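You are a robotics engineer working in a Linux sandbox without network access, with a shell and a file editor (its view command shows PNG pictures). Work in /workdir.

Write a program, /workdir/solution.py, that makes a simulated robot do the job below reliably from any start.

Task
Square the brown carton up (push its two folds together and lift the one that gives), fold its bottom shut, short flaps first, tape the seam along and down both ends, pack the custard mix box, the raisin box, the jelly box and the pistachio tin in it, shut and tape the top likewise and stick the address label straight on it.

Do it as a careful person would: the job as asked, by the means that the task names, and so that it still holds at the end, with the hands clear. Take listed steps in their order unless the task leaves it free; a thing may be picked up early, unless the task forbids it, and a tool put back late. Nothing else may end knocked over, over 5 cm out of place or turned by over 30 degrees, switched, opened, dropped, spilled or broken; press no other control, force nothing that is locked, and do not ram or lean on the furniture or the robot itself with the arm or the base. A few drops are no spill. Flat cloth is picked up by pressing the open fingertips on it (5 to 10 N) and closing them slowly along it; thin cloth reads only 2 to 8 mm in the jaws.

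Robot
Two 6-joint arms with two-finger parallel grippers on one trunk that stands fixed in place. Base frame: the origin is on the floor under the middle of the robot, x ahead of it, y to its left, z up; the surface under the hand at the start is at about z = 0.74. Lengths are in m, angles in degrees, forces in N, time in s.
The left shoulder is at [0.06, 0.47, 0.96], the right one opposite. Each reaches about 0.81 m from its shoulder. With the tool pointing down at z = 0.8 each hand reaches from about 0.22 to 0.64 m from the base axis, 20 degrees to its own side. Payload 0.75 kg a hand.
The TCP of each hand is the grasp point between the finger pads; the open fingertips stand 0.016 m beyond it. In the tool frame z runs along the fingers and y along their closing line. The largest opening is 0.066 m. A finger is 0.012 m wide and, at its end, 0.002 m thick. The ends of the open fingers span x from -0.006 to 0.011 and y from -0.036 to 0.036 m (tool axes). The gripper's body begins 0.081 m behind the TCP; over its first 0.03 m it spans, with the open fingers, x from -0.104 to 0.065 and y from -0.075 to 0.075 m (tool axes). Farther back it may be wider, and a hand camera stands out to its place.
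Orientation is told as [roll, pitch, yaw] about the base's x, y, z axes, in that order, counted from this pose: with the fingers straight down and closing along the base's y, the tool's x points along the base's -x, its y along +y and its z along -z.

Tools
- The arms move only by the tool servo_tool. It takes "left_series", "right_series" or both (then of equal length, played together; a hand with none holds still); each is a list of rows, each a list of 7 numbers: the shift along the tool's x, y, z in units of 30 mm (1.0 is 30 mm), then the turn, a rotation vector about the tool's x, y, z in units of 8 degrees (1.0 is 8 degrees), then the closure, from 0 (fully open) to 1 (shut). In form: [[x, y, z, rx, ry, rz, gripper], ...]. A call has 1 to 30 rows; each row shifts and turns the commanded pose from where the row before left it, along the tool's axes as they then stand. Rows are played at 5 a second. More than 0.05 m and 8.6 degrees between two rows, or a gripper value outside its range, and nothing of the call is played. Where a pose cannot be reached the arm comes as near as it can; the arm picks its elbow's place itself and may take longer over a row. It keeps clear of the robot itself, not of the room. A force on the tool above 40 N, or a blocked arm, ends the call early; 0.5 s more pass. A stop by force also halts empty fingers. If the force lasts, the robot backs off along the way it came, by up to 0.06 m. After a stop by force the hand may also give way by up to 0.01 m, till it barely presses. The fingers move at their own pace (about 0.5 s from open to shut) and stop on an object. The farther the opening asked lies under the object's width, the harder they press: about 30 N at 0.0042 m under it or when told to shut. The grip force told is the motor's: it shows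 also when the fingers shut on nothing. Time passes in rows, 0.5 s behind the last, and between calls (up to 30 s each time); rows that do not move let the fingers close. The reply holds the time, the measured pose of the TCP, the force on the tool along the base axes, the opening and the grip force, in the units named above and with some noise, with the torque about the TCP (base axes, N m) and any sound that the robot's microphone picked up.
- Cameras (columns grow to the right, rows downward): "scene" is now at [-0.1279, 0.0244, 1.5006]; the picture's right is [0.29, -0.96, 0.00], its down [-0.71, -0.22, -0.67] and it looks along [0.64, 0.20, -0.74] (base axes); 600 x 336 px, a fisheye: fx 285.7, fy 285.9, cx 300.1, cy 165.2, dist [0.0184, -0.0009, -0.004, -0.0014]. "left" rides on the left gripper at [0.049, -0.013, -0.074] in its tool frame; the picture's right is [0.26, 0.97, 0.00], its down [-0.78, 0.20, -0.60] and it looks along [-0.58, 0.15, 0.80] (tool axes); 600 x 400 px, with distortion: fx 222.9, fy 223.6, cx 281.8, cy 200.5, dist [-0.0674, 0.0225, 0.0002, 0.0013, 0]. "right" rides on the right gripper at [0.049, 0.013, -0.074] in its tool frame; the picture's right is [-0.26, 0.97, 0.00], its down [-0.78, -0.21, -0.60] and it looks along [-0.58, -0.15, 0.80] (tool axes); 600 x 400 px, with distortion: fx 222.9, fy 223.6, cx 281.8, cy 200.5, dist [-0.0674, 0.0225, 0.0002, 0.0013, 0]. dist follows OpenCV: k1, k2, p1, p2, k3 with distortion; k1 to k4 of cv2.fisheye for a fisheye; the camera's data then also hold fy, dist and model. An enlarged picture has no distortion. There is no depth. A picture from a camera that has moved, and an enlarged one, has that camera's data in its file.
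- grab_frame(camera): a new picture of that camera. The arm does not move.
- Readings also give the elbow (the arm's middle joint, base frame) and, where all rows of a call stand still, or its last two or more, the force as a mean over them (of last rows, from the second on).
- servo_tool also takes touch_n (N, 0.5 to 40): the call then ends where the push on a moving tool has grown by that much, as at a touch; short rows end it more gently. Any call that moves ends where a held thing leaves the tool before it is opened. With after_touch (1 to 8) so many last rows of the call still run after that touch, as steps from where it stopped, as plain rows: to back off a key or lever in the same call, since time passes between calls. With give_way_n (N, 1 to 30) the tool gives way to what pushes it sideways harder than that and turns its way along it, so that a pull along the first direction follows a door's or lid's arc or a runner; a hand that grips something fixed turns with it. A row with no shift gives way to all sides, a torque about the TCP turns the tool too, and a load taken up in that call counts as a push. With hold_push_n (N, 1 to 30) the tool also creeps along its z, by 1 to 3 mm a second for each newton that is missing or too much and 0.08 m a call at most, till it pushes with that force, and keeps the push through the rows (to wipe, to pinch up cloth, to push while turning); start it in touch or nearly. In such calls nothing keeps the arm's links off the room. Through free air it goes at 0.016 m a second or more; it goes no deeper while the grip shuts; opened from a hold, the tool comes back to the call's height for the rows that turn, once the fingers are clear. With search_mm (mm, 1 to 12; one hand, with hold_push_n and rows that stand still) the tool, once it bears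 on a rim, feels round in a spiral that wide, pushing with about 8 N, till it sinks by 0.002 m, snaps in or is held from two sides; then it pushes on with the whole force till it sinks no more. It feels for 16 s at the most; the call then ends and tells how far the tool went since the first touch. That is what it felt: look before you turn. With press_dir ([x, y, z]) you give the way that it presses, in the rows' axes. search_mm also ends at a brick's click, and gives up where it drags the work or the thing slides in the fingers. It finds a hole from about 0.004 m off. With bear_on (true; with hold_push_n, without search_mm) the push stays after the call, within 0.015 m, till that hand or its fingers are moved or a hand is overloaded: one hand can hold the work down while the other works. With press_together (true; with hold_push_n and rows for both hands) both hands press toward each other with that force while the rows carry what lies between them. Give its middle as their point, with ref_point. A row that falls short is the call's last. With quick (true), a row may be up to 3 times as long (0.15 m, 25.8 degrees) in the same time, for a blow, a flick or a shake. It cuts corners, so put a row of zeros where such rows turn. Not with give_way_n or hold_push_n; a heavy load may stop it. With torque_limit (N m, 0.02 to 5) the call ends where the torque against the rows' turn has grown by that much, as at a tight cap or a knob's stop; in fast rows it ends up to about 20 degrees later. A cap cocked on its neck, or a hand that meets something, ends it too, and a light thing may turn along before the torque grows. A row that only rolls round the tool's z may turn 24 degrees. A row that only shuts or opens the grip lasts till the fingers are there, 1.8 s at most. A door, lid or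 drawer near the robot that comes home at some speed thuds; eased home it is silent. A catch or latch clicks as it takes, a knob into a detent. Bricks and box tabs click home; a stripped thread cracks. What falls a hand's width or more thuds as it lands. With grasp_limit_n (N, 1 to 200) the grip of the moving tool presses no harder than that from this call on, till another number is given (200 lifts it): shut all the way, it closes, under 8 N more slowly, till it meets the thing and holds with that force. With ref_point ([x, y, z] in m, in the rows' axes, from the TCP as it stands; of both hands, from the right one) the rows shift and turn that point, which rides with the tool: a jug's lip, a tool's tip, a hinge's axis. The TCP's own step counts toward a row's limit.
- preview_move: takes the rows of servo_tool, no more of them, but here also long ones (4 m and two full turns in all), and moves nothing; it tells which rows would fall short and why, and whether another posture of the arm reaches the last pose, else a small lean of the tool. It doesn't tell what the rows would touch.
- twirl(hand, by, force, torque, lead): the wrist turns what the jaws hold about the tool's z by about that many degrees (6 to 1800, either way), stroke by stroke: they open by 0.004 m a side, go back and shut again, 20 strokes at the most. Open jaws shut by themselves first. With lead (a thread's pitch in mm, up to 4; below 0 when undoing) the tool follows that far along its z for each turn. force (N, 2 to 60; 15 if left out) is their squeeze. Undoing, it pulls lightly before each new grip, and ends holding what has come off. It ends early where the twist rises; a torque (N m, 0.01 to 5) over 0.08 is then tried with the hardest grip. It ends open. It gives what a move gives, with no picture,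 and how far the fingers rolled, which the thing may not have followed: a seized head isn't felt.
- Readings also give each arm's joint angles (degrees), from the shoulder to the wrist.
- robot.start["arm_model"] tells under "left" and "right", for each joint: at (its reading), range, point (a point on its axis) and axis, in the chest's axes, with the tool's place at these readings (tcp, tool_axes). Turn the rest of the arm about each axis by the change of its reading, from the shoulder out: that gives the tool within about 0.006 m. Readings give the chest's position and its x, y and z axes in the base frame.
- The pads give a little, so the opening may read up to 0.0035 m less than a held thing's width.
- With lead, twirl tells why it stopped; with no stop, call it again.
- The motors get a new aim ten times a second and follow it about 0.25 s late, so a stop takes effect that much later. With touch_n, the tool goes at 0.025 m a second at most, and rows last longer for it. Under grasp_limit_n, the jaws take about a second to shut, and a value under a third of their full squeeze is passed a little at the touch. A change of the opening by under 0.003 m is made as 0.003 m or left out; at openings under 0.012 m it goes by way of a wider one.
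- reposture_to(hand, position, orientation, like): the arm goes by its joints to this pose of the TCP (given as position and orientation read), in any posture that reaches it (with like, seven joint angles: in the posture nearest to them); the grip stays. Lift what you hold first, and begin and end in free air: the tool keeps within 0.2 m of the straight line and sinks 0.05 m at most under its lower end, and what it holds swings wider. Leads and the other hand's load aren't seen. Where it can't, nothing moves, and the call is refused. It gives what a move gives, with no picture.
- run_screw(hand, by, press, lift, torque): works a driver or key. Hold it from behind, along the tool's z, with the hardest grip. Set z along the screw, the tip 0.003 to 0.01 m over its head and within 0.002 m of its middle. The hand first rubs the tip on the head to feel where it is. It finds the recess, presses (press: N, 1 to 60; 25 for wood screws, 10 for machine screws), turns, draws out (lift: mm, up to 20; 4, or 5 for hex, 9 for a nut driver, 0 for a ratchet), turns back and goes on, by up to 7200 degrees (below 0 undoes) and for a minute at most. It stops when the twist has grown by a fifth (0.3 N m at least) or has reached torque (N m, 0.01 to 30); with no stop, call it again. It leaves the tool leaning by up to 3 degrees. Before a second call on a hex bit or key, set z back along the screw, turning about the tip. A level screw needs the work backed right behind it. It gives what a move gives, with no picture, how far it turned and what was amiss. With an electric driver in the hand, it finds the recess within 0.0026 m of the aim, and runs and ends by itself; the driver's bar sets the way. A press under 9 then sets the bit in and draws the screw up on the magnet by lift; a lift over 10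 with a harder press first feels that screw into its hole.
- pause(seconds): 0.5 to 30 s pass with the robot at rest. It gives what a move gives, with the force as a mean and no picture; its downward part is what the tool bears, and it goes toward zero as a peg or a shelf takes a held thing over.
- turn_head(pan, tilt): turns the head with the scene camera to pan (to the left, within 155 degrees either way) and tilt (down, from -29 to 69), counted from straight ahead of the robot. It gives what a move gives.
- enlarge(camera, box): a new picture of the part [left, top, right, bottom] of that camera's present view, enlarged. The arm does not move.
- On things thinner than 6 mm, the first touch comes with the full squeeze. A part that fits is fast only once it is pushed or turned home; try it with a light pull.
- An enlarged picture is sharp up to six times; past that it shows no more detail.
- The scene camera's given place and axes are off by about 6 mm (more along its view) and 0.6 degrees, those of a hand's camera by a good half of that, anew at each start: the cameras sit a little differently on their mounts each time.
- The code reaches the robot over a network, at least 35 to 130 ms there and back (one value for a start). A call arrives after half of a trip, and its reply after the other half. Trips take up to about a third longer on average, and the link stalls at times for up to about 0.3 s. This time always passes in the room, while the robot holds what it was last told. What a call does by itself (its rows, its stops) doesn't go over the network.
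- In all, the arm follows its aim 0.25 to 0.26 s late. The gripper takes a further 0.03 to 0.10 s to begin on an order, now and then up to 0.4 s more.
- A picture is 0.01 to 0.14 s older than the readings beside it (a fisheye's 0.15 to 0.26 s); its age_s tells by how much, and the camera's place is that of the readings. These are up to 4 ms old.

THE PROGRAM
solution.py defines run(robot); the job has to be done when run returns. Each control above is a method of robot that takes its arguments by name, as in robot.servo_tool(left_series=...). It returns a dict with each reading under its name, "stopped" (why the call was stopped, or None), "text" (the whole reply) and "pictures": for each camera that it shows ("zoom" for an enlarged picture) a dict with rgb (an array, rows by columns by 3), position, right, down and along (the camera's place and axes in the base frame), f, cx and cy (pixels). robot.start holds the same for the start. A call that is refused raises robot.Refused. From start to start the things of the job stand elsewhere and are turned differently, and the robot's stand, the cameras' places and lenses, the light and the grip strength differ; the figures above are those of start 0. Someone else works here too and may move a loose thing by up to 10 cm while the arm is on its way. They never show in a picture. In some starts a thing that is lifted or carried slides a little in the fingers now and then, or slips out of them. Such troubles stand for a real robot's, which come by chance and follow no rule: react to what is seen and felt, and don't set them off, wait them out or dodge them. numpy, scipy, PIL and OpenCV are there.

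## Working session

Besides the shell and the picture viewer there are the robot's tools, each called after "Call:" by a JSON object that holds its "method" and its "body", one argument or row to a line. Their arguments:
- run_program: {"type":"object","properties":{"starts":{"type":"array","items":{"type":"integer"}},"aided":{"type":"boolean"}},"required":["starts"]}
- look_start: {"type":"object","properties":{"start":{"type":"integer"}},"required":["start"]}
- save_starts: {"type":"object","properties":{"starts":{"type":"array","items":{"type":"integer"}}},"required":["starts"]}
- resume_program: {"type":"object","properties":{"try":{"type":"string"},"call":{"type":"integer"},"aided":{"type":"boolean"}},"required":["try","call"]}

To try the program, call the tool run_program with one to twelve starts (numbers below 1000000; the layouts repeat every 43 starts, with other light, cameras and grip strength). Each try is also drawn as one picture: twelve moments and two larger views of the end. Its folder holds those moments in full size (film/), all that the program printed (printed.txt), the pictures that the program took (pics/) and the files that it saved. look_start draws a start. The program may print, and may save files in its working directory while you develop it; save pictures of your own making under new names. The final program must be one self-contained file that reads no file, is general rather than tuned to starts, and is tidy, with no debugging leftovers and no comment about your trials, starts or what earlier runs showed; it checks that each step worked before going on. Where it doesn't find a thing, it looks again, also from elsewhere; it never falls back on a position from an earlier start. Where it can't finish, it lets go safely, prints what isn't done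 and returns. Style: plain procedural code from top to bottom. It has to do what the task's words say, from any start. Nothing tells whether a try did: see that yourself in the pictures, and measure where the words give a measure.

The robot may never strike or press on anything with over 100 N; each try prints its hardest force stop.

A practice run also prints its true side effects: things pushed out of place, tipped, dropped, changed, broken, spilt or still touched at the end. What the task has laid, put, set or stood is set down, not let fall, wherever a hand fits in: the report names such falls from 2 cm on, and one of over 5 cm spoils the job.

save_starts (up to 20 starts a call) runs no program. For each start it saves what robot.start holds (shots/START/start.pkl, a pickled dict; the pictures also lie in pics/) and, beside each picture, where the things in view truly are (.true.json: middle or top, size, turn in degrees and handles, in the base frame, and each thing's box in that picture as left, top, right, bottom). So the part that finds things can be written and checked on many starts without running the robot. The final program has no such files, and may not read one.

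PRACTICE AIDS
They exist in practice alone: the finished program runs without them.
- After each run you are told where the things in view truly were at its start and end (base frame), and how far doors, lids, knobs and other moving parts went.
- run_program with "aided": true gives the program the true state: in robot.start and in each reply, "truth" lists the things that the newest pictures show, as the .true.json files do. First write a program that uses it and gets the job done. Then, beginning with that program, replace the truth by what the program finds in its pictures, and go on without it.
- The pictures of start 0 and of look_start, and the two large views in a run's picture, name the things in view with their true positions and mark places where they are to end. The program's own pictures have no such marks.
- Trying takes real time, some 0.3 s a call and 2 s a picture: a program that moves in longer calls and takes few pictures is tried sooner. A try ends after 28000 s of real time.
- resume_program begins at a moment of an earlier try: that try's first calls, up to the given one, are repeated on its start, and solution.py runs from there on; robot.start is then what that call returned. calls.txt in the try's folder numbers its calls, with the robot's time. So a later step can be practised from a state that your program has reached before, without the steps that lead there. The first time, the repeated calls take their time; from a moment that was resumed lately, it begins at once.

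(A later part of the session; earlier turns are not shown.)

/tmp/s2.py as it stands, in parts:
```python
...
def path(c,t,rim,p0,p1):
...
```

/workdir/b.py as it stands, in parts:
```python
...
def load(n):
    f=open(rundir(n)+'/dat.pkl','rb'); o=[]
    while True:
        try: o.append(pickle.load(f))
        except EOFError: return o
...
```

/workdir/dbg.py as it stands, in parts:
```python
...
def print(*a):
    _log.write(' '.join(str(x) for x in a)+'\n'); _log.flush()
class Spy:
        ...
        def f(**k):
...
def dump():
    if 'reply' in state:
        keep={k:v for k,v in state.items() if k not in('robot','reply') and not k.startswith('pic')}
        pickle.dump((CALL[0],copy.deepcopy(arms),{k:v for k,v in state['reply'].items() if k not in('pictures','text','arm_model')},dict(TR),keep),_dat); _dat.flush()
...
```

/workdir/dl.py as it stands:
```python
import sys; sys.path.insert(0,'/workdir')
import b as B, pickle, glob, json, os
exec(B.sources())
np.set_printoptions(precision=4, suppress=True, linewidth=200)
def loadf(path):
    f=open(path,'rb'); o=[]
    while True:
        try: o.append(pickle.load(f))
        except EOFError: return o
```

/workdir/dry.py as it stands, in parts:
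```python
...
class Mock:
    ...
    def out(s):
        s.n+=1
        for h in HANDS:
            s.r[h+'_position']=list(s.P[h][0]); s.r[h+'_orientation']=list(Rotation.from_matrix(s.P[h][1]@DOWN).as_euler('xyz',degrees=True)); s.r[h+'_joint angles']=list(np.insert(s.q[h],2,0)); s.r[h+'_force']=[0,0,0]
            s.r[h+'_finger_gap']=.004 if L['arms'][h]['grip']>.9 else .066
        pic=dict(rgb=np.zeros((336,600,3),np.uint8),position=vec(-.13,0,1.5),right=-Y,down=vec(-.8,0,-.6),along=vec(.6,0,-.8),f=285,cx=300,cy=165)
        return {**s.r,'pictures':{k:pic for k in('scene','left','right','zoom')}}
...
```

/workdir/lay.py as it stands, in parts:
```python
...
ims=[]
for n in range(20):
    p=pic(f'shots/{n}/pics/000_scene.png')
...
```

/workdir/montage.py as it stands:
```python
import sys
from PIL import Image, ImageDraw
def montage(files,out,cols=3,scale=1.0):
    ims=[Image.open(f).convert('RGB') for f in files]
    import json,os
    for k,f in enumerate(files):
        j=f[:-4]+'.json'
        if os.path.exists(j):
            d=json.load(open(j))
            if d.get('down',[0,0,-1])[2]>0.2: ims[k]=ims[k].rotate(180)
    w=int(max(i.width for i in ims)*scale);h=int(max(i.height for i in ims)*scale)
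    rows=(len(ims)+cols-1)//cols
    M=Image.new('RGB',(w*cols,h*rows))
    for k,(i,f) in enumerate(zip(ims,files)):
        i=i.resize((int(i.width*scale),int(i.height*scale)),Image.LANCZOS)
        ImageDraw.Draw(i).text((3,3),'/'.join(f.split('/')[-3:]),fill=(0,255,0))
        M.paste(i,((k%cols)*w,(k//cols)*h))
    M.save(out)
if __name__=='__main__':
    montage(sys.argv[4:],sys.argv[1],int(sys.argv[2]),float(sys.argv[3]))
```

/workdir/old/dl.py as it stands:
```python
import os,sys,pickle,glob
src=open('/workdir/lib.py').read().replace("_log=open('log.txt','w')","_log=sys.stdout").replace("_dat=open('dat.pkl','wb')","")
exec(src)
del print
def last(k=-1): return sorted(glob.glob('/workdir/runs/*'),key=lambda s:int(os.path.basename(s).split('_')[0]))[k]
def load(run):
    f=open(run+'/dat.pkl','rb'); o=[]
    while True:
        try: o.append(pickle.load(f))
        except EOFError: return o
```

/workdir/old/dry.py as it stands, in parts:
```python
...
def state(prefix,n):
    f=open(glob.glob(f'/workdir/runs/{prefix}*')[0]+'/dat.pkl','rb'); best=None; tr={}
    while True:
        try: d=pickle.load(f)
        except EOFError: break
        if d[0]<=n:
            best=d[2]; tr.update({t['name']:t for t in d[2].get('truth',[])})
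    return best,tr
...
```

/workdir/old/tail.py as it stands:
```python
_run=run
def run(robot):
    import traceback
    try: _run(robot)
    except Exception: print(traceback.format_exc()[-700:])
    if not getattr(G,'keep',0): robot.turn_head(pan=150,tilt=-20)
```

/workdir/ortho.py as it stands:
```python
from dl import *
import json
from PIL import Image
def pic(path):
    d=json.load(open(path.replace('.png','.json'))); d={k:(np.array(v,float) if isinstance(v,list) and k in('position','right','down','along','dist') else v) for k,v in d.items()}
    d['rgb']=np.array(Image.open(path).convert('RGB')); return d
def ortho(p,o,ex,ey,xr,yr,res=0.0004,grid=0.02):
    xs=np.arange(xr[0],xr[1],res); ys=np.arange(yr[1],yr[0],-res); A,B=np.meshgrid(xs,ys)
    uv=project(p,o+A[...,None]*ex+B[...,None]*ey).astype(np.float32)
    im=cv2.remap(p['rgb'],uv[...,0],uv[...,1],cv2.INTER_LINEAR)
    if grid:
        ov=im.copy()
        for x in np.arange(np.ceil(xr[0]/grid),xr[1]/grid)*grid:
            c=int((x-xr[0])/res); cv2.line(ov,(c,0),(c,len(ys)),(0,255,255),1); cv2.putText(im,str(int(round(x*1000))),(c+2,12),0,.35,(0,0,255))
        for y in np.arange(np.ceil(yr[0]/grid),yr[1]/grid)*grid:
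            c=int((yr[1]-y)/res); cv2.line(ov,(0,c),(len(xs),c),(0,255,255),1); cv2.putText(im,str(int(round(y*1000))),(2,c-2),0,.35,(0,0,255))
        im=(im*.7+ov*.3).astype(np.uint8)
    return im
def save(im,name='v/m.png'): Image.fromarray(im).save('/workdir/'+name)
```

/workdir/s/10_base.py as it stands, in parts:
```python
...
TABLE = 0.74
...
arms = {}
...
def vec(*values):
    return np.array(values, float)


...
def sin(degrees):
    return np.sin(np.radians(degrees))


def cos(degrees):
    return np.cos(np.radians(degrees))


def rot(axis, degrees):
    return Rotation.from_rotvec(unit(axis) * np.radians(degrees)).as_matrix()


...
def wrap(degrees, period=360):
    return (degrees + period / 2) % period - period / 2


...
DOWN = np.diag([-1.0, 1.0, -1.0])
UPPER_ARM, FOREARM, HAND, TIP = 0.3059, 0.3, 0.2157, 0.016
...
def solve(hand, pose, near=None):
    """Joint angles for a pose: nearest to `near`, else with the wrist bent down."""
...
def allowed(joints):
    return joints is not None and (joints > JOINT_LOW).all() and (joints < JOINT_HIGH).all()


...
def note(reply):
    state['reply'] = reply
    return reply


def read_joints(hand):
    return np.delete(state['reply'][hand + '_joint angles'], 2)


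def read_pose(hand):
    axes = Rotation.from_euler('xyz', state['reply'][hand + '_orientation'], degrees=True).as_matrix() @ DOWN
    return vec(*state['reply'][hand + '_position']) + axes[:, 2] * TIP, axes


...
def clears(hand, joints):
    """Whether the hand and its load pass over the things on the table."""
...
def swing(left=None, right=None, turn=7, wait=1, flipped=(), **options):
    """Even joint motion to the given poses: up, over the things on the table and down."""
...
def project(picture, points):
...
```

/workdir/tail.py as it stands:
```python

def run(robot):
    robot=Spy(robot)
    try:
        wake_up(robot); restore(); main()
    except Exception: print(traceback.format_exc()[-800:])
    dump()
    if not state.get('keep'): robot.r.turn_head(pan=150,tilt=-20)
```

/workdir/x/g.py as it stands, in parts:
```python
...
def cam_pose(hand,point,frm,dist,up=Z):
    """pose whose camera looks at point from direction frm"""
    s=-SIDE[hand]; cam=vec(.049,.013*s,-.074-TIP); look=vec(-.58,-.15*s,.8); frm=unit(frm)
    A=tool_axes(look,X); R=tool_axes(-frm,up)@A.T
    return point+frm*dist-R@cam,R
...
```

```bash
cd /workdir; cat > cal.py <<'E'
from ortho import *
USE=('custard mix box','raisin box','jelly box','pistachio tin','address label','goods board','brown carton')
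def corners(t):
    s=vec(*t['size'])/2; g=np.array([(a,b,c) for a in(-1,1) for b in(-1,1) for c in(-1,1)])*s
    return vec(*t['centre'])+g@rot(Z,t['yaw']).T
def moved(p,x):
    R=Rotation.from_rotvec(np.radians(x[3:])).as_matrix(); q=dict(p); q['position']=p['position']+x[:3]/1000
    for k in('right','down','along'): q[k]=R@p[k]
    return q
def fitcam(p,things):
    T=[t for t in things if t['name'] in USE and t.get('box') and 'size' in t and not t.get('tilt')]
    C=[corners(t) for t in T]; Bx=np.array([t['box'] for t in T],float)
    if len(T)<3: return None
    h,w=p['rgb'].shape[:2]; ok=(Bx>-15)&(Bx<vec(w,h,w,h)+15)
    def res(x):
        q=moved(p,x); P=[project(q,c) for c in C]
        return ((np.array([(*a.min(0),*a.max(0)) for a in P])-Bx)*ok).ravel()
    r=optimize.least_squares(res,np.zeros(6),loss='soft_l1',f_scale=.7,diff_step=None,x_scale=[3,3,3,1,1,1])
    return r.x,np.median(np.abs(r.fun[ok.ravel()])),ok.sum(),np.sqrt(np.diag(np.linalg.inv(r.jac.T@r.jac+1e-6*np.eye(6))))*.4
if __name__=='__main__':
  for n in range(10):
    st=pickle.load(open(f'shots/{n}/start.pkl','rb'))
    for c in('scene','left','right'):
        p=pic(f'shots/{n}/pics/000_{c}.png'); f=fitcam(p,json.load(open(f'shots/{n}/pics/000_{c}.true.json'))['things'])
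        if not f: continue
        s=''
        if c!='scene':
            R=Rotation.from_euler('xyz',st[c+'_orientation'],degrees=True).as_matrix()@DOWN; tip=vec(*st[c+'_position'])+R[:,2]*TIP
            s=f" tip {(f[0][:3]+1000*np.cross(np.radians(f[0][3:]),tip-p['position'])).round(0)} q {np.delete(st[c+'_joint angles'],2).round(0)}"
        print(n,c[0],f[0].round(1),round(f[1],2),f[2],'sd',f[3][[0,3]].round(1),s)
E
python3 cal.py
```

```text
0 s [-8.3  7.  -6.5 -0.7 -0.5 -0.1] 0.36 24 sd [7.4 0.7] 
0 l [105.9  40.8 -17.6  -9.   20.8  -6.5] 3.66 16 sd [11.4  1.5]  tip [ 75.  21. -37.] q [29. 19. 80. -0. 82. 28.]
0 r [ 8.5 16.2 29.5 -3.3  1.6  0.9] 2.16 19 sd [1.8 0.6]  tip [ 6. 12. 29.] q [52. 17. 80.  0. 84. 52.]
1 s [-3.4 18.6  8.2 -1.6  0.3 -0.4] 0.31 24 sd [6.2 0.8] 
1 l [ 19.8  98.2  -9.2 -16.2   3.2  -4. ] 2.87 28 sd [2.3 1. ]  tip [ 16.  69. -16.] q [41.  9. 84.  0. 88. 41.]
1 r [-86.5   1.5  50.4  -1.6  -6.4  -7. ] 4.94 24 sd [3.1 0.6]  tip [-78.  -7.  56.] q [61. 19. 68.  0. 94. 61.]
2 s [-1.1 26.2 21.  -1.1  0.8 -1.3] 0.3 20 sd [5.8 0.9] 
2 r [ -4.1 -18.4  -5.4   8.    1.4  -0.7] 0.8 15 sd [4.1 0.7]  tip [-6. -6. -8.] q [ 17. -11.  99.  -0.  93.  17.]
3 s [ 6.2 16.2 17.5 -1.1  1.2 -0.1] 0.41 24 sd [5.6 0.6] 
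3 l [ 4.9 24.6  5.7 -3.1  0.1 -2.6] 1.32 27 sd [1.4 0.4]  tip [ 5. 18.  5.] q [42. 12. 81.  0. 88. 42.]
3 r [-11.   26.5  21.8  -6.4  -3.8  -0.5] 1.86 20 sd [2.8 0.6]  tip [-5. 16. 26.] q [52. 15. 75.  0. 91. 52.]
4 s [ -6.7 -19.6 -74.8   2.4  -3.   -0.1] 0.51 24 sd [5.1 0.7] 
4 l [18.2 37.3 11.8 -5.6  4.9  2.2] 1.63 28 sd [2.5 0.5]  tip [10. 30.  6.] q [52. 17. 70.  0. 94. 52.]
4 r [-38.8  43.   50.3 -10.4  -5.9  -0.1] 2.73 20 sd [3.7 0.9]  tip [-30.  26.  58.] q [52. 18. 78. -0. 84. 52.]
5 s [-11.3  -9.5  29.3   0.5   0.1  -0.3] 0.3 24 sd [7.7 0.7] 
5 l [18.8 67.7 19.8 -9.1  3.3 -2.3] 2.29 28 sd [6.6 1.9]  tip [14. 51. 15.] q [50.  9. 79. -0. 93. 50.]
5 r [  23.8 -107.7 -160.9   25.5   -1.5    5.5] 1.12 14 sd [2.  0.3]  tip [  27.  -63. -166.] q [42. 14. 82.  0. 85. 42.]
6 s [ 27.1 -24.9  18.3   2.2   1.5   1. ] 0.33 24 sd [8.3 0.6] 
6 l [14.2 41.9  9.3 -6.4  2.9 -1.7] 1.01 28 sd [3.3 1.1]  tip [10. 30.  5.] q [50.  5. 84. -0. 92. 50.]
6 r [19.7 -6.7  6.5 -1.   1.1  2.9] 1.06 22 sd [3.  0.3]  tip [19. -6.  6.] q [ 62.  28.  46.   0. 106.  62.]
7 s [ -9.5   6.  -12.4  -0.1  -1.2  -0.2] 0.57 24 sd [6.5 0.7] 
7 l [ 51.2 125.9  39.  -18.   10.4  -3.6] 4.89 28 sd [3.6 1.8]  tip [36. 95. 26.] q [52. 17. 80.  0. 84. 52.]
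7 r [  -1.4 -107.7 -107.3   15.8   -5.3    7.7] 3.76 23 sd [3.7 1.2]  tip [   9.  -76. -107.] q [51. 13. 82.  0. 86. 51.]
8 s [-16.8 -13.  -28.3   1.3  -1.4  -0.8] 0.37 24 sd [8.3 0.9] 
8 l [ 18.   98.2 -11.3 -15.    3.   -2.1] 3.73 28 sd [3.4 2.5]  tip [ 14.  73. -17.] q [22. -1. 93.  0. 89. 22.]
8 r [-156.4  -18.4   63.1  -15.   -24.    11.5] 5.22 16 sd [10.4  1.6]  tip [-116.  -32.   87.] q [ 61.  20.  60.   0. 100.  61.]
9 s [  3.7  -6.4 -11.2   0.4   0.2   0.2] 0.33 24 sd [6.5 0.6] 
9 l [25.7 48.4 14.7 -6.   1.  -2.5] 1.32 28 sd [4.7 0.3]  tip [25. 37. 12.] q [60.  9. 75.  0. 97. 60.]
9 r [-11.    2.9  -0.6  -1.1  -2.8   4.8] 0.28 20 sd [1.7 0.3]  tip [-5.  5.  2.] q [52. 15. 79.  0. 87. 51.]
```

```bash
cd /workdir; python3 - <<'E'
from cal import *
for n in (3,4,7):
  for c in('left','right'):
    p=pic(f'shots/{n}/pics/000_{c}.png'); th=json.load(open(f'shots/{n}/pics/000_{c}.true.json'))['things']
    q=dict(p); q['model']=None
    f=fitcam(q,th); print(n,c,f[0].round(1),f[1:3])
    if n==7 and c=='left':
        for t in th:
            if t['name'] in USE:
                a=project(moved(p,np.zeros(6)),corners(t)); print(t['name'],t['box'],a.min(0).round(),a.max(0).round())
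E
```

```text
3 left [ 6.2 19.3 17.9 -2.5  1.1 -2.1] (np.float64(1.6763137695532464), np.int64(27))
3 right [-22.5  28.3  11.6  -5.6  -5.3  -0.3] (np.float64(1.26792095088976), np.int64(20))
4 left [20.3 48.4 19.6 -7.1  5.7  1.4] (np.float64(1.8124772211717612), np.int64(28))
4 right [-31.4  21.3  40.3  -6.2  -4.2   0.3] (np.float64(3.4043562424771494), np.int64(20))
7 left [ 51.1 130.9  41.6 -18.7  10.5  -3.7] (np.float64(4.213210777423825), np.int64(28))
brown carton [119, 65, 127, 143] [-125.  -41.] [136. 146.]
custard mix box [228, 65, 319, 149] [236.  65.] [327. 148.]
raisin box [201, 141, 259, 194] [208. 141.] [267. 194.]
jelly box [269, 176, 322, 229] [277. 174.] [331. 228.]
pistachio tin [324, 135, 369, 183] [324. 125.] [386. 186.]
address label [168, 241, 224, 290] [181. 242.] [234. 289.]
goods board [196, 40, 384, 230] [192.  38.] [394. 230.]
7 right [-14.4 -66.2 -57.7   8.1  -3.8   5.4] (np.float64(5.867873572460553), np.int64(23))
```

```bash
cd /workdir; python3 - <<'E'
s=open('cal.py').read()
s=s.replace(",'goods board','brown carton')",")").replace("    return vec(*t['centre'])+g@","    if 'tin' in t['name']: g=np.array([(cos(a),sin(a),c) for a in range(0,360,10) for c in(-1,1)])*s\n    return vec(*t['centre'])+g@")
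s=s.replace("for c in('scene','left','right')","for c in('left','right')").replace("range(10)","range(20)").replace("if not f: continue","if not f or f[2]<16: continue")
open('cal.py','w').write(s)
E
python3 cal.py
```

```text
0 r [ 7.9 13.4 28.2 -2.9  1.6  0.7] 0.98 17 sd [1.9 0.6]  tip [ 5.  9. 28.] q [52. 17. 80.  0. 84. 52.]
1 l [-3.9 -3.9 -5.7 -0.2 -0.4 -0.5] 0.3 20 sd [1.6 0.5]  tip [-3. -5. -5.] q [41.  9. 84.  0. 88. 41.]
1 r [-92.3  23.8  12.2  -2.3 -10.6  -6.1] 3.53 20 sd [2.  0.4]  tip [-77.  15.  22.] q [61. 19. 68.  0. 94. 61.]
3 l [-2.9 -5.4  0.4  1.2 -1.4 -0.4] 0.32 20 sd [1.4 0.6]  tip [-1. -4.  2.] q [42. 12. 81.  0. 88. 42.]
3 r [-8.  17.7 18.4 -5.1 -3.1 -0.6] 0.45 18 sd [1.9 0.3]  tip [-3.  9. 22.] q [52. 15. 75.  0. 91. 52.]
4 l [ 9.6 -0.9  2.9  0.   3.3  3. ] 0.43 20 sd [1.7 0.6]  tip [4. 2. 0.] q [52. 17. 70.  0. 94. 52.]
4 r [-19.2   3.2  30.6  -3.3  -1.7  -1.2] 1.46 18 sd [6.2 0.5]  tip [-17.  -3.  33.] q [52. 18. 78. -0. 84. 52.]
5 l [ 4.1  9.4  6.4 -0.8  1.1 -1.4] 0.34 20 sd [2.4 0.6]  tip [3. 7. 5.] q [50.  9. 79. -0. 93. 50.]
6 l [ 0.8  0.6 -1.2 -0.2  0.8 -1. ] 0.31 20 sd [2.2 0.6]  tip [-0. -1. -2.] q [50.  5. 84. -0. 92. 50.]
6 r [15.6 -7.7  3.  -0.7  0.6  2.8] 0.31 19 sd [3.  0.3]  tip [15. -6.  3.] q [ 62.  28.  46.   0. 106.  62.]
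7 l [ 2.2  6.3  2.7 -0.1  1.   2. ] 0.34 20 sd [1.3 0.4]  tip [0. 8. 2.] q [52. 17. 80.  0. 84. 52.]
7 r [ 17.7 -71.7 -39.6   7.   -0.3   7.5] 3.82 20 sd [3.9 1.1]  tip [ 20. -54. -41.] q [51. 13. 82.  0. 86. 51.]
8 l [ -1.  -13.5   1.1   1.    0.3   1.4] 0.33 20 sd [2.2 0.7]  tip [ -2. -11.   1.] q [22. -1. 93.  0. 89. 22.]
9 l [ 1.7  2.3 -1.4  0.1 -2.5 -1.1] 0.28 20 sd [2.1 0.5]  tip [6. 1. 1.] q [60.  9. 75.  0. 97. 60.]
9 r [-13.1   2.5  -2.8  -1.   -3.1   4.8] 0.4 18 sd [1.9 0.3]  tip [-7.  5.  0.] q [52. 15. 79.  0. 87. 51.]
10 r [-15.9  10.7  -8.7   1.8  -3.    1.2] 0.3 16 sd [2.5 0.3]  tip [-11.  14.  -7.] q [62. 24. 59.  0. 98. 61.]
11 l [-1.7 -2.6  5.4 -1.2  3.   2.1] 0.21 20 sd [2.8 0.7]  tip [-7. -3.  3.] q [60. 12. 72.  0. 97. 60.]
12 l [ -8.5 -15.   -0.9   1.1  -3.   -1.5] 0.69 20 sd [3.3 0.6]  tip [ -3. -14.   2.] q [39.  2. 90.  0. 89. 39.]
13 r [-26.7   7.9  38.4  -5.1  -3.7   2.2] 2.57 19 sd [6.3 0.8]  tip [-20.   2.  43.] q [61. 20. 68.  0. 93. 61.]
14 l [ 3.3  3.1  5.9 -0.2  1.5  1.3] 0.33 20 sd [1.9 0.7]  tip [1. 4. 5.] q [32.  6. 90. -0. 85. 32.]
15 l [ 3.6 -4.8 -0.7  2.7 -1.7  1.9] 0.25 20 sd [2.1 0.4]  tip [6. 1. 1.] q [62. 23. 58.  0. 99. 61.]
16 l [-4.7  5.   2.3 -2.8 -0.5 -6. ] 0.2 20 sd [3.2 0.6]  tip [-2. -4.  2.] q [50.  3. 83.  0. 94. 50.]
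16 r [134.6 -75.   53.8   6.2  15.3   8.2] 5.44 16 sd [8.2 0.4]  tip [112. -58.  40.] q [55. 29. 60.  0. 91. 54.]
17 l [ 3.1 10.  10.4  0.7 -0.9 -0.8] 0.89 20 sd [1.2 0.7]  tip [ 5. 10. 11.] q [ 33.   4. 100.   0.  77.  33.]
18 l [-23.4 -69.9  29.1   8.6  -2.2   6.4] 1.89 16 sd [21.6  4.1]  tip [-21. -51.  33.] q [17.  2. 89. -0. 89. 17.]
19 l [-13.1  -1.6  -2.9  -0.1  -1.   -3.1] 0.34 20 sd [2.4 0.5]  tip [-11.  -4.  -2.] q [39.  2. 87. -0. 92. 39.]
```

```bash
cd /workdir; cat > x/c.py <<'E'
def main():
    rng=np.random.default_rng(1); out=[]
    g=np.mean([TR[n]['centre'] for n in('custard mix box','raisin box','jelly box','pistachio tin')],0)+X*.03
    for hand,cnt in(('left',26),('right',16)):
        if hand=='right': swing(left=(vec(.25,.55,1.05),DOWN))
        else: swing(right=(vec(.3,-.4,1.05),DOWN))
        k=0
        while k<cnt:
            az=rng.uniform(0,360) if hand=='left' else rng.uniform(-130,-50); el=rng.uniform(35,90) if hand=='left' else rng.uniform(30,65)
            P,R=cam_pose(hand,g+rng.normal(0,.025,3),vec(cos(az)*cos(el),sin(az)*cos(el),sin(el)),rng.uniform(.22,.34),rng.normal(0,1,3))
            q=solve(hand,(P,R))
            if not allowed(q) or abs(q[4])<25 or q[2]>140 or np.abs(q[[3,5]]).max()>150 or not clears(hand,q) or P[0]>.52 or P[0]<.2: continue
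            k+=1; swing(**{hand:(P,R)},wait=3); r=state['robot'].grab_frame(camera=hand); note(r)
            out.append((hand,{a:b for a,b in r['pictures'][hand].items() if a!='rgb'},r['truth'],read_joints(hand),read_pose(hand),arms[hand]['way']))
    pickle.dump(out,open('cal.pkl','wb'))
E
./b.py g,c; python3 dry.py | grep -v JUMP | tail -5; rm -f cal.pkl
```

```text
dry ok
```

Call:
{"method": "run_program", "body": {
  "starts": [19,16,11],
  "aided": true
}}

```text
start 19: the program ran to its end; ended at 9 s after 4 calls; force stops 0; side effects: none; picture: runs/063_start19/film.png
truly, at the start (base frame, m): brown carton middle [0.397, -0.025, 0.742], turned -90.0 degrees; custard mix box middle [0.288, 0.195, 0.771], turned -87.0 degrees; brown carton inside top [0.35, -0.025, 0.818], turned -90.0 degrees; raisin box middle [0.398, 0.19, 0.765], turned -87.0 degrees; jelly box middle [0.398, 0.31, 0.764], turned -3.0 degrees; pistachio tin middle [0.288, 0.32, 0.771], turned -90.0 degrees; address label middle [0.572, 0.2, 0.815], turned -90.0 degrees; brown carton left bottom flap middle [0.31, 0.005, 0.748], turned to 0.0 degrees (shut 90.0, open 0.0); brown carton front bottom flap middle [0.306, -0.025, 0.742], turned to 0.0 degrees (shut 90.0, open 0.0); brown carton left wall middle [0.397, 0.005, 0.748], turned to 2.0 degrees (shut 90.0, open 0.0); brown carton back bottom flap middle [0.306, -0.175, 0.751], turned to 0.0 degrees (shut 90.0, open 0.0); brown carton back wall middle [0.397, -0.175, 0.751], turned to 178.0 degrees (shut 90.0, open 0.0); brown carton left top flap middle [0.485, 0.005, 0.748], turned to 0.0 degrees (shut 90.0, open 0.0); brown carton front top flap middle [0.489, -0.025, 0.742], turned to 0.0 degrees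 (shut 90.0, open 0.0); brown carton back top flap middle [0.489, -0.175, 0.751], turned to 0.0 degrees (shut 90.0, open 0.0); goods board middle [0.348, 0.25, 0.745], turned -90.0 degrees
truly, at the end (base frame, m): brown carton middle [0.397, -0.025, 0.742], turned -90.0 degrees; custard mix box middle [0.288, 0.195, 0.771], turned -87.0 degrees; brown carton inside top [0.35, -0.025, 0.818], turned -90.0 degrees; raisin box middle [0.398, 0.19, 0.765], turned -87.0 degrees; jelly box middle [0.398, 0.31, 0.764], turned -3.0 degrees; pistachio tin middle [0.288, 0.32, 0.771], turned -90.0 degrees; address label middle [0.572, 0.2, 0.815], turned -90.0 degrees; goods board middle [0.348, 0.25, 0.745], turned -90.0 degrees; label feeder middle [0.598, 0.2, 0.777], turned -90.0 degrees; brown carton left wall middle [0.397, 0.005, 0.748], turned to 2.0 degrees (shut 90.0, open 0.0); brown carton left bottom flap middle [0.31, 0.005, 0.748], turned to 0.0 degrees (shut 90.0, open 0.0); brown carton left top flap middle [0.485, 0.005, 0.748], turned to 0.0 degrees (shut 90.0, open 0.0); brown carton front bottom flap middle [0.306, -0.025, 0.742], turned to 0.0 degrees (shut 90.0, open 0.0); red tape gun middle [0.468, -0.44, 0.769], turned 10.0 degrees; brown carton front top flap middle [0.489, -0.025, 0.742], turned to 0.0 degrees (shut 90.0, open 0.0); brown carton right bottom flap middle [0.31, -0.205, 0.744], turned to -0.0 degrees (shut 90.0, open 0.0)
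truly, parts that move: brown carton left bottom flap turns from 90 (shut) to 0 (open) degrees: 0 at the start, 0 to 0 on the way, 0 at the end; brown carton front bottom flap turns from 90 (shut) to 0 (open) degrees: 0 at the start, 0 to 0 on the way, 0 at the end; brown carton left wall turns from 90 (shut) to 0 (open) degrees: 2 at the start, 2 to 2 on the way, 2 at the end; brown carton back bottom flap turns from 90 (shut) to 0 (open) degrees: 0 at the start, 0 to 0 on the way, 0 at the end; brown carton back wall turns from 90 (shut) to 0 (open) degrees: 178 at the start, 178 to 178 on the way, 178 at the end; brown carton left top flap turns from 90 (shut) to 0 (open) degrees: 0 at the start, 0 to 0 on the way, 0 at the end; brown carton front top flap turns from 90 (shut) to 0 (open) degrees: 0 at the start, 0 to 0 on the way, 0 at the end; brown carton back top flap turns from 90 (shut) to 0 (open) degrees: 0 at the start, 0 to 0 on the way, 0 at the end

start 16: the program ran to its end; ended at 9 s after 4 calls; force stops 0; side effects: none; picture: runs/063_start16/film.png
truly, at the start (base frame, m): brown carton middle [0.391, -0.053, 0.742], turned -94.0 degrees; custard mix box middle [0.425, 0.294, 0.771], turned 86.0 degrees; brown carton inside top [0.344, -0.049, 0.818], turned -94.0 degrees; raisin box middle [0.317, 0.312, 0.765], turned 86.0 degrees; jelly box middle [0.302, 0.193, 0.764], turned 170.0 degrees; pistachio tin middle [0.41, 0.17, 0.771], turned 83.0 degrees; address label middle [0.621, 0.13, 0.815], turned -79.0 degrees; brown carton left bottom flap middle [0.306, -0.016, 0.748], turned to 0.0 degrees (shut 90.0, open 0.0); brown carton left wall middle [0.393, -0.023, 0.748], turned to 2.0 degrees (shut 90.0,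 open 0.0); brown carton front bottom flap middle [0.3, -0.046, 0.742], turned to 0.0 degrees (shut 90.0, open 0.0); brown carton back wall middle [0.38, -0.202, 0.751], turned to 178.0 degrees (shut 90.0, open 0.0); brown carton back bottom flap middle [0.289, -0.196, 0.751], turned to 0.0 degrees (shut 90.0, open 0.0); brown carton left top flap middle [0.48, -0.029, 0.748], turned to 0.0 degrees (shut 90.0, open 0.0); brown carton front top flap middle [0.482, -0.059, 0.742], turned to 0.0 degrees (shut 90.0, open 0.0); brown carton back top flap middle [0.471, -0.209, 0.751], turned to 0.0 degrees (shut 90.0, open 0.0); goods board middle [0.359, 0.247, 0.745], turned 83.0 degrees
truly, at the end (base frame, m): brown carton middle [0.391, -0.053, 0.742], turned -94.0 degrees; custard mix box middle [0.425, 0.294, 0.771], turned 86.0 degrees; brown carton inside top [0.344, -0.049, 0.818], turned -94.0 degrees; raisin box middle [0.317, 0.312, 0.765], turned 86.0 degrees; jelly box middle [0.302, 0.193, 0.764], turned 170.0 degrees; pistachio tin middle [0.41, 0.17, 0.771], turned 83.0 degrees; address label middle [0.621, 0.13, 0.815], turned -79.0 degrees; goods board middle [0.359, 0.247, 0.745], turned 83.0 degrees; brown carton left wall middle [0.393, -0.023, 0.748], turned to 2.0 degrees (shut 90.0, open 0.0); brown carton left bottom flap middle [0.306, -0.016, 0.748], turned to 0.0 degrees (shut 90.0, open 0.0); label feeder middle [0.647, 0.135, 0.777], turned -79.0 degrees; brown carton left top flap middle [0.48, -0.029, 0.748], turned to 0.0 degrees (shut 90.0, open 0.0); brown carton front bottom flap middle [0.3, -0.046, 0.742], turned to 0.0 degrees (shut 90.0, open 0.0); brown carton front top flap middle [0.482, -0.059, 0.742], turned to 0.0 degrees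 (shut 90.0, open 0.0); red tape gun middle [0.453, -0.524, 0.769], turned 6.0 degrees; brown carton right bottom flap middle [0.291, -0.226, 0.744], turned to -0.0 degrees (shut 90.0, open 0.0)
truly, parts that move: brown carton left bottom flap turns from 90 (shut) to 0 (open) degrees: 0 at the start, 0 to 0 on the way, 0 at the end; brown carton left wall turns from 90 (shut) to 0 (open) degrees: 2 at the start, 2 to 2 on the way, 2 at the end; brown carton front bottom flap turns from 90 (shut) to 0 (open) degrees: 0 at the start, 0 to 0 on the way, 0 at the end; brown carton back wall turns from 90 (shut) to 0 (open) degrees: 178 at the start, 178 to 178 on the way, 178 at the end; brown carton back bottom flap turns from 90 (shut) to 0 (open) degrees: 0 at the start, 0 to 0 on the way, 0 at the end; brown carton left top flap turns from 90 (shut) to 0 (open) degrees: 0 at the start, 0 to 0 on the way, 0 at the end; brown carton front top flap turns from 90 (shut) to 0 (open) degrees: 0 at the start, 0 to 0 on the way, 0 at the end; brown carton back top flap turns from 90 (shut) to 0 (open) degrees: 0 at the start, 0 to 0 on the way, 0 at the end

start 11: the program ran to its end; ended at 12 s after 4 calls; force stops 0; side effects: none; picture: runs/063_start11/film.png
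truly, at the start (base frame, m): custard mix box middle [0.288, 0.095, 0.771], turned -87.0 degrees; brown carton inside top [0.406, -0.123, 0.818], turned -104.0 degrees; raisin box middle [0.398, 0.09, 0.765], turned -87.0 degrees; jelly box middle [0.398, 0.21, 0.764], turned -3.0 degrees; pistachio tin middle [0.288, 0.22, 0.771], turned -90.0 degrees; address label middle [0.571, 0.067, 0.815], turned -70.0 degrees; brown carton back bottom flap middle [0.328, -0.258, 0.751], turned to 0.0 degrees (shut 90.0, open 0.0); brown carton back wall middle [0.417, -0.28, 0.751], turned to 178.0 degrees (shut 90.0, open 0.0); brown carton front bottom flap middle [0.363, -0.112, 0.742], turned to 0.0 degrees (shut 90.0, open 0.0); brown carton left bottom flap middle [0.374, -0.084, 0.748], turned to 0.0 degrees (shut 90.0, open 0.0); brown carton left wall middle [0.459, -0.105, 0.748], turned to 2.0 degrees (shut 90.0, open 0.0); brown carton back top flap middle [0.505, -0.301, 0.751], turned to 0.0 degrees (shut 90.0, open 0.0); brown carton front top flap middle [0.541, -0.156, 0.742], turned to 0.0 degrees (shut 90.0, open 0.0); brown carton left top flap middle [0.544, -0.125, 0.748], turned to 0.0 degrees (shut 90.0, open 0.0); goods board middle [0.348, 0.15, 0.745], turned -90.0 degrees; label feeder middle [0.595, 0.076, 0.777], turned -70.0 degrees
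truly, at the end (base frame, m): brown carton middle [0.452, -0.134, 0.742], turned -104.0 degrees; custard mix box middle [0.288, 0.095, 0.771], turned -87.0 degrees; brown carton inside top [0.406, -0.123, 0.818], turned -104.0 degrees; raisin box middle [0.398, 0.09, 0.765], turned -87.0 degrees; jelly box middle [0.398, 0.21, 0.764], turned -3.0 degrees; pistachio tin middle [0.288, 0.22, 0.771], turned -90.0 degrees; address label middle [0.571, 0.067, 0.815], turned -70.0 degrees; goods board middle [0.348, 0.15, 0.745], turned -90.0 degrees; label feeder middle [0.595, 0.076, 0.777], turned -70.0 degrees; brown carton left bottom flap middle [0.374, -0.084, 0.748], turned to 0.0 degrees (shut 90.0, open 0.0); brown carton left wall middle [0.459, -0.105, 0.748], turned to 2.0 degrees (shut 90.0, open 0.0); brown carton front bottom flap middle [0.363, -0.112, 0.742], turned to 0.0 degrees (shut 90.0, open 0.0); brown carton left top flap middle [0.544, -0.125, 0.748], turned to 0.0 degrees (shut 90.0, open 0.0); brown carton back bottom flap middle [0.328, -0.258, 0.751], turned to 0.0 degrees (shut 90.0, open 0.0); brown carton back wall middle [0.417, -0.28, 0.751], turned to 178.0 degrees (shut 90.0, open 0.0); brown carton front top flap middle [0.541, -0.156, 0.742], turned to 0.0 degrees (shut 90.0, open 0.0)
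truly, parts that move: brown carton back bottom flap turns from 90 (shut) to 0 (open) degrees: 0 at the start, 0 to 0 on the way, 0 at the end; brown carton back wall turns from 90 (shut) to 0 (open) degrees: 178 at the start, 178 to 178 on the way, 178 at the end; brown carton front bottom flap turns from 90 (shut) to 0 (open) degrees: 0 at the start, 0 to 0 on the way, 0 at the end; brown carton left bottom flap turns from 90 (shut) to 0 (open) degrees: 0 at the start, 0 to 0 on the way, 0 at the end; brown carton left wall turns from 90 (shut) to 0 (open) degrees: 2 at the start, 2 to 2 on the way, 2 at the end; brown carton back top flap turns from 90 (shut) to 0 (open) degrees: 0 at the start, 0 to 0 on the way, 0 at the end; brown carton front top flap turns from 90 (shut) to 0 (open) degrees: 0 at the start, 0 to 0 on the way, 0 at the end; brown carton left top flap turns from 90 (shut) to 0 (open) degrees: 0 at the start, 0 to 0 on the way, 0 at the end
```

```bash
cd /workdir; cat runs/063_start19/log.txt | tail -5
```

```text
  File "solution.py", line 127, in read_joints
    return np.delete(state['reply'][hand + '_joint angles'], 2)
                     ~~~~~~~~~~~~~~^^^^^^^^^^^^^^^^^^^^^^^^
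KeyError: 'left_joint angles'
```

```bash
cd /workdir; sed -i 's/; note(r)$//' x/c.py; ./b.py g,c; python3 dry.py | grep -v JUMP | tail -5; rm -f cal.pkl
```

```text
dry ok
```

Call:
{"method": "run_program", "body": {
  "starts": [19,16],
  "aided": true
}}

```text
start 19: the program ran to its end; ended at 269 s after 99 calls; force stops 0; side effects: none; picture: runs/064_start19/film.png
truly, at the start (base frame, m): brown carton middle [0.397, -0.025, 0.742], turned -90.0 degrees; custard mix box middle [0.288, 0.195, 0.771], turned -87.0 degrees; brown carton inside top [0.35, -0.025, 0.818], turned -90.0 degrees; raisin box middle [0.398, 0.19, 0.765], turned -87.0 degrees; jelly box middle [0.398, 0.31, 0.764], turned -3.0 degrees; pistachio tin middle [0.288, 0.32, 0.771], turned -90.0 degrees; address label middle [0.572, 0.2, 0.815], turned -90.0 degrees; brown carton left bottom flap middle [0.31, 0.005, 0.748], turned to 0.0 degrees (shut 90.0, open 0.0); brown carton front bottom flap middle [0.306, -0.025, 0.742], turned to 0.0 degrees (shut 90.0, open 0.0); brown carton left wall middle [0.397, 0.005, 0.748], turned to 2.0 degrees (shut 90.0, open 0.0); brown carton back bottom flap middle [0.306, -0.175, 0.751], turned to 0.0 degrees (shut 90.0, open 0.0); brown carton back wall middle [0.397, -0.175, 0.751], turned to 178.0 degrees (shut 90.0, open 0.0); brown carton left top flap middle [0.485, 0.005, 0.748], turned to 0.0 degrees (shut 90.0, open 0.0); brown carton front top flap middle [0.489, -0.025, 0.742], turned to 0.0 degrees (shut 90.0, open 0.0); brown carton back top flap middle [0.489, -0.175, 0.751], turned to 0.0 degrees (shut 90.0, open 0.0); goods board middle [0.348, 0.25, 0.745], turned -90.0 degrees
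truly, at the end (base frame, m): brown carton middle [0.397, -0.025, 0.742], turned -90.0 degrees; custard mix box middle [0.288, 0.195, 0.771], turned -87.0 degrees; raisin box middle [0.398, 0.19, 0.765], turned -87.0 degrees; jelly box middle [0.398, 0.31, 0.764], turned -3.0 degrees; pistachio tin middle [0.288, 0.32, 0.771], turned -90.0 degrees; address label middle [0.572, 0.2, 0.815], turned -90.0 degrees; goods board middle [0.348, 0.25, 0.745], turned -90.0 degrees; brown carton left wall middle [0.397, 0.005, 0.748], turned to 2.0 degrees (shut 90.0, open 0.0); brown carton left top flap middle [0.485, 0.005, 0.748], turned to 0.0 degrees (shut 90.0, open 0.0); brown carton left bottom flap middle [0.31, 0.005, 0.748], turned to 0.0 degrees (shut 90.0, open 0.0); label feeder middle [0.598, 0.2, 0.777], turned -90.0 degrees; brown carton front top flap middle [0.489, -0.025, 0.742], turned to 0.0 degrees (shut 90.0, open 0.0); brown carton front bottom flap middle [0.306, -0.025, 0.742], turned to 0.0 degrees (shut 90.0, open 0.0); brown carton back wall middle [0.397, -0.175, 0.751], turned to 178.0 degrees (shut 90.0, open 0.0); brown carton back top flap middle [0.489, -0.175, 0.751], turned to 0.0 degrees (shut 90.0, open 0.0)
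truly, parts that move: brown carton left bottom flap turns from 90 (shut) to 0 (open) degrees: 0 at the start, 0 to 0 on the way, 0 at the end; brown carton front bottom flap turns from 90 (shut) to 0 (open) degrees: 0 at the start, 0 to 0 on the way, 0 at the end; brown carton left wall turns from 90 (shut) to 0 (open) degrees: 2 at the start, 2 to 2 on the way, 2 at the end; brown carton back bottom flap turns from 90 (shut) to 0 (open) degrees: 0 at the start, 0 to 0 on the way, 0 at the end; brown carton back wall turns from 90 (shut) to 0 (open) degrees: 178 at the start, 178 to 178 on the way, 178 at the end; brown carton left top flap turns from 90 (shut) to 0 (open) degrees: 0 at the start, 0 to 0 on the way, 0 at the end; brown carton front top flap turns from 90 (shut) to 0 (open) degrees: 0 at the start, 0 to 0 on the way, 0 at the end; brown carton back top flap turns from 90 (shut) to 0 (open) degrees: 0 at the start, 0 to 0 on the way, 0 at the end

start 16: the program ran to its end; ended at 274 s after 99 calls; force stops 0; side effects: none; picture: runs/064_start16/film.png
truly, at the start (base frame, m): brown carton middle [0.391, -0.053, 0.742], turned -94.0 degrees; custard mix box middle [0.425, 0.294, 0.771], turned 86.0 degrees; brown carton inside top [0.344, -0.049, 0.818], turned -94.0 degrees; raisin box middle [0.317, 0.312, 0.765], turned 86.0 degrees; jelly box middle [0.302, 0.193, 0.764], turned 170.0 degrees; pistachio tin middle [0.41, 0.17, 0.771], turned 83.0 degrees; address label middle [0.621, 0.13, 0.815], turned -79.0 degrees; brown carton left bottom flap middle [0.306, -0.016, 0.748], turned to 0.0 degrees (shut 90.0, open 0.0); brown carton left wall middle [0.393, -0.023, 0.748], turned to 2.0 degrees (shut 90.0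, open 0.0); brown carton front bottom flap middle [0.3, -0.046, 0.742], turned to 0.0 degrees (shut 90.0, open 0.0); brown carton back wall middle [0.38, -0.202, 0.751], turned to 178.0 degrees (shut 90.0, open 0.0); brown carton back bottom flap middle [0.289, -0.196, 0.751], turned to 0.0 degrees (shut 90.0, open 0.0); brown carton left top flap middle [0.48, -0.029, 0.748], turned to 0.0 degrees (shut 90.0, open 0.0); brown carton front top flap middle [0.482, -0.059, 0.742], turned to 0.0 degrees (shut 90.0, open 0.0); brown carton back top flap middle [0.471, -0.209, 0.751], turned to 0.0 degrees (shut 90.0, open 0.0); goods board middle [0.359, 0.247, 0.745], turned 83.0 degrees
truly, at the end (base frame, m): brown carton middle [0.391, -0.053, 0.742], turned -94.0 degrees; custard mix box middle [0.425, 0.294, 0.771], turned 86.0 degrees; raisin box middle [0.317, 0.312, 0.765], turned 86.0 degrees; jelly box middle [0.302, 0.193, 0.764], turned 170.0 degrees; pistachio tin middle [0.41, 0.17, 0.771], turned 83.0 degrees; address label middle [0.621, 0.13, 0.815], turned -79.0 degrees; goods board middle [0.359, 0.247, 0.745], turned 83.0 degrees; brown carton left bottom flap middle [0.306, -0.016, 0.748], turned to 0.0 degrees (shut 90.0, open 0.0); brown carton left wall middle [0.393, -0.023, 0.748], turned to 2.0 degrees (shut 90.0, open 0.0); brown carton front bottom flap middle [0.3, -0.046, 0.742], turned to 0.0 degrees (shut 90.0, open 0.0); brown carton left top flap middle [0.48, -0.029, 0.748], turned to 0.0 degrees (shut 90.0, open 0.0); brown carton front top flap middle [0.482, -0.059, 0.742], turned to 0.0 degrees (shut 90.0, open 0.0); label feeder middle [0.647, 0.135, 0.777], turned -79.0 degrees
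truly, parts that move: brown carton left bottom flap turns from 90 (shut) to 0 (open) degrees: 0 at the start, 0 to 0 on the way, 0 at the end; brown carton left wall turns from 90 (shut) to 0 (open) degrees: 2 at the start, 2 to 2 on the way, 2 at the end; brown carton front bottom flap turns from 90 (shut) to 0 (open) degrees: 0 at the start, 0 to 0 on the way, 0 at the end; brown carton back wall turns from 90 (shut) to 0 (open) degrees: 178 at the start, 178 to 178 on the way, 178 at the end; brown carton back bottom flap turns from 90 (shut) to 0 (open) degrees: 0 at the start, 0 to 0 on the way, 0 at the end; brown carton left top flap turns from 90 (shut) to 0 (open) degrees: 0 at the start, 0 to 0 on the way, 0 at the end; brown carton front top flap turns from 90 (shut) to 0 (open) degrees: 0 at the start, 0 to 0 on the way, 0 at the end; brown carton back top flap turns from 90 (shut) to 0 (open) degrees: 0 at the start, 0 to 0 on the way, 0 at the end
```

```bash
cd /workdir; tail -n 5 runs/064_start*/log.txt; cat > /tmp/q.py <<'E'
import sys; sys.path.insert(0,'/workdir')
from cal import *
for r in('064_start19','064_start16'):
    D=pickle.load(open(f'runs/{r}/cal.pkl','rb'))
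    for hand,p,th,q,(P,R),way in D[:26:2]+D[26::2]:
        p={k:(np.array(v,float) if k in('position','right','down','along','dist') else v) for k,v in p.items()}; p['rgb']=np.zeros((400,600))
        f=fitcam(p,th)
        if f: print(hand[0],q.round(0).astype(int),'rot(tool)',(R.T@f[0][3:]).round(1),'tip',(f[0][:3]+1000*np.cross(np.radians(f[0][3:]),P-p['position'])).round(0),round(f[1],2),f[2])
E
python3 /tmp/q.py
```

```text
==> runs/064_start16/log.txt <==

==> runs/064_start19/log.txt <==
```

```bash
cd /workdir; python3 - <<'E'
import pickle
D=pickle.load(open('runs/064_start19/cal.pkl','rb')); print(len(D)); print(D[0][1]); print(D[0][2][:2])
E
ls runs/064_start19/pics | head -8 | tr '\n' ' '; python3 montage.py v/m.png 4 0.5 $(ls runs/064_start16/pics/*_left.png | sed -n '2,9p')  $(ls runs/064_start16/pics/*_right.png | sed -n '2,5p')
```

```text
42
{'position': array([0.37  , 0.2195, 1.0606]), 'right': array([0.4976, 0.8669, 0.0291]), 'down': array([ 0.8661, -0.4984,  0.039 ]), 'along': array([ 0.0483,  0.0058, -0.9988]), 'f': 222.9, 'cx': 281.8, 'cy': 200.5, 'fy': 223.6, 'dist': array([-0.0674,  0.0225,  0.0002,  0.0013,  0.    ]), 'model': 'radial', 'age_s': 0.052}
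[{'name': 'brown carton', 'centre': [0.397, -0.025, 0.742], 'size': [0.21, 0.106, 0.004], 'yaw': -90.0, 'tilt': 0, 'foot_top_z': [0.74, 0.743]}, {'name': 'custard mix box', 'centre': [0.288, 0.195, 0.771], 'size': [0.095, 0.052, 0.042], 'yaw': -87.0, 'tilt': 0, 'foot_top_z': [0.75, 0.792]}]
000_left.json 000_left.png 000_right.json 000_right.png 000_scene.json 000_scene.png 004_left.json 004_left.png 
```

View /workdir/v/m.png

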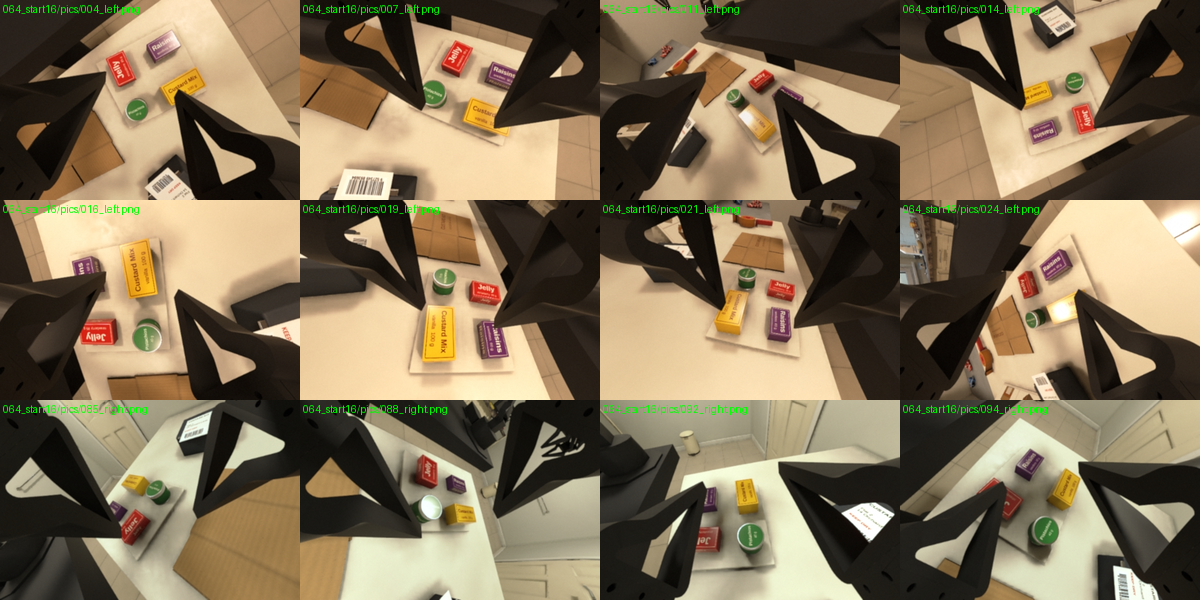

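```bash
cd /workdir; cat > /tmp/q.py <<'E'
import sys; sys.path.insert(0,'/workdir')
from cal import *
G=np.stack(np.meshgrid(np.arange(.22,.62,.01),np.arange(-.5,.45,.01),[TABLE]),-1).reshape(-1,3)
def white(p):
    uv=project(p,G); h,w=p['rgb'].shape[:2]; ok=(uv>0).all(1)&(uv<(w-1,h-1)).all(1)&((G-p['position'])@p['along']>.05)
    c=p['rgb'][uv[ok,1].astype(int),uv[ok,0].astype(int)].astype(float); b=c.min(1)
    return np.median(c[b>=np.percentile(b,70)],0)
out={}
for n in range(20):
  for c in('scene','left','right'):
    p=pic(f'shots/{n}/pics/000_{c}.png'); th=json.load(open(f'shots/{n}/pics/000_{c}.true.json'))['things']; W=white(p)
    if c=='scene': print(n,W,end=' ')
    for t in th:
        if not t.get('box') or not(t['name'] in USE[:4] or t['name'] in('brown carton back wall',)): continue
        l,tp,r,b=t['box']; cx,cy=(l+r)/2,(tp+b)/2; a,bb=(r-l)*.25,(b-tp)*.25
        if min(l,tp)<0: continue
        px=p['rgb'][int(cy-bb):int(cy+bb)+1,int(cx-a):int(cx+a)+1].reshape(-1,3).astype(float)
        if len(px)<9: continue
        m=np.median(px,0)/W
        if m.max()<.2: continue
        L=np.log(m+.04); u,v=(L[0]-L[1])/2**.5,(L[0]+L[1]-2*L[2])/6**.5
        out.setdefault((t['name'],c=='scene'),[]).append((np.degrees(np.arctan2(v,u)),np.hypot(u,v),m.max()))
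print()
for k,v in sorted(out.items()):
    v=np.array(v); v[:,0]=wrap(v[:,0]-np.median(v[:,0]))+np.median(v[:,0]); print(k,len(v),'hue',np.percentile(v[:,0],[0,10,50,90,100]).round(),'sat',np.percentile(v[:,1],[0,10,50,90,100]).round(2),'val',np.percentile(v[:,2],[0,50,100]).round(2))
E
python3 /tmp/q.py
```

```text
0 [214. 177. 146.] 1 [199. 171. 142.] 2 [211. 181. 146.] 3 [232. 178. 146.] 4 [201. 170. 140.] 5 [227. 193. 159.] 6 [210. 171. 134.] 7 [199. 153. 116.] 8 [188. 158. 125.] 9 [202. 169. 136.] 10 [193. 167. 138.] 11 [243. 220. 181.] 12 [233. 204. 164.] 13 [215. 178. 142.] 14 [194. 167. 136.] 15 [206. 182. 152.] 16 [230.  204.  162.5] 17 [246. 208. 164.] 18 [219. 181. 143.] 19 [214. 181. 144.] 
('brown carton back wall', False) 20 hue [59. 65. 68. 69. 69.] sat [0.39 0.4  0.42 0.45 0.49] val [0.54 0.64 0.76]
('brown carton back wall', True) 20 hue [64. 65. 67. 68. 69.] sat [0.39 0.4  0.41 0.43 0.44] val [0.49 0.65 0.72]
('custard mix box', False) 18 hue [81. 81. 83. 84. 84.] sat [0.87 1.04 1.19 1.31 1.33] val [0.73 0.92 1.05]
('custard mix box', True) 20 hue [77. 80. 82. 82. 83.] sat [1.05 1.08 1.27 1.36 1.38] val [0.35 0.83 1.12]
('jelly box', False) 36 hue [34. 35. 36. 39. 40.] sat [0.62 0.71 0.85 1.04 1.23] val [0.51 0.87 1.08]
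('jelly box', True) 20 hue [34. 34. 36. 38. 39.] sat [0.76 0.79 0.85 0.89 0.92] val [0.8  0.87 0.95]
('pistachio tin', False) 21 hue [143. 146. 153. 157. 159.] sat [0.21 0.4  0.45 0.49 0.53] val [0.2  0.57 0.62]
('pistachio tin', True) 20 hue [141. 144. 149. 152. 154.] sat [0.26 0.28 0.33 0.4  0.43] val [0.51 0.57 0.68]
('raisin box', False) 32 hue [-39. -37. -31. -25.  -0.] sat [0.11 0.24 0.3  0.37 0.48] val [0.32 0.49 0.64]
('raisin box', True) 20 hue [-37. -34. -31. -26. -19.] sat [0.26 0.31 0.34 0.37 0.39] val [0.34 0.44 0.6 ]
```

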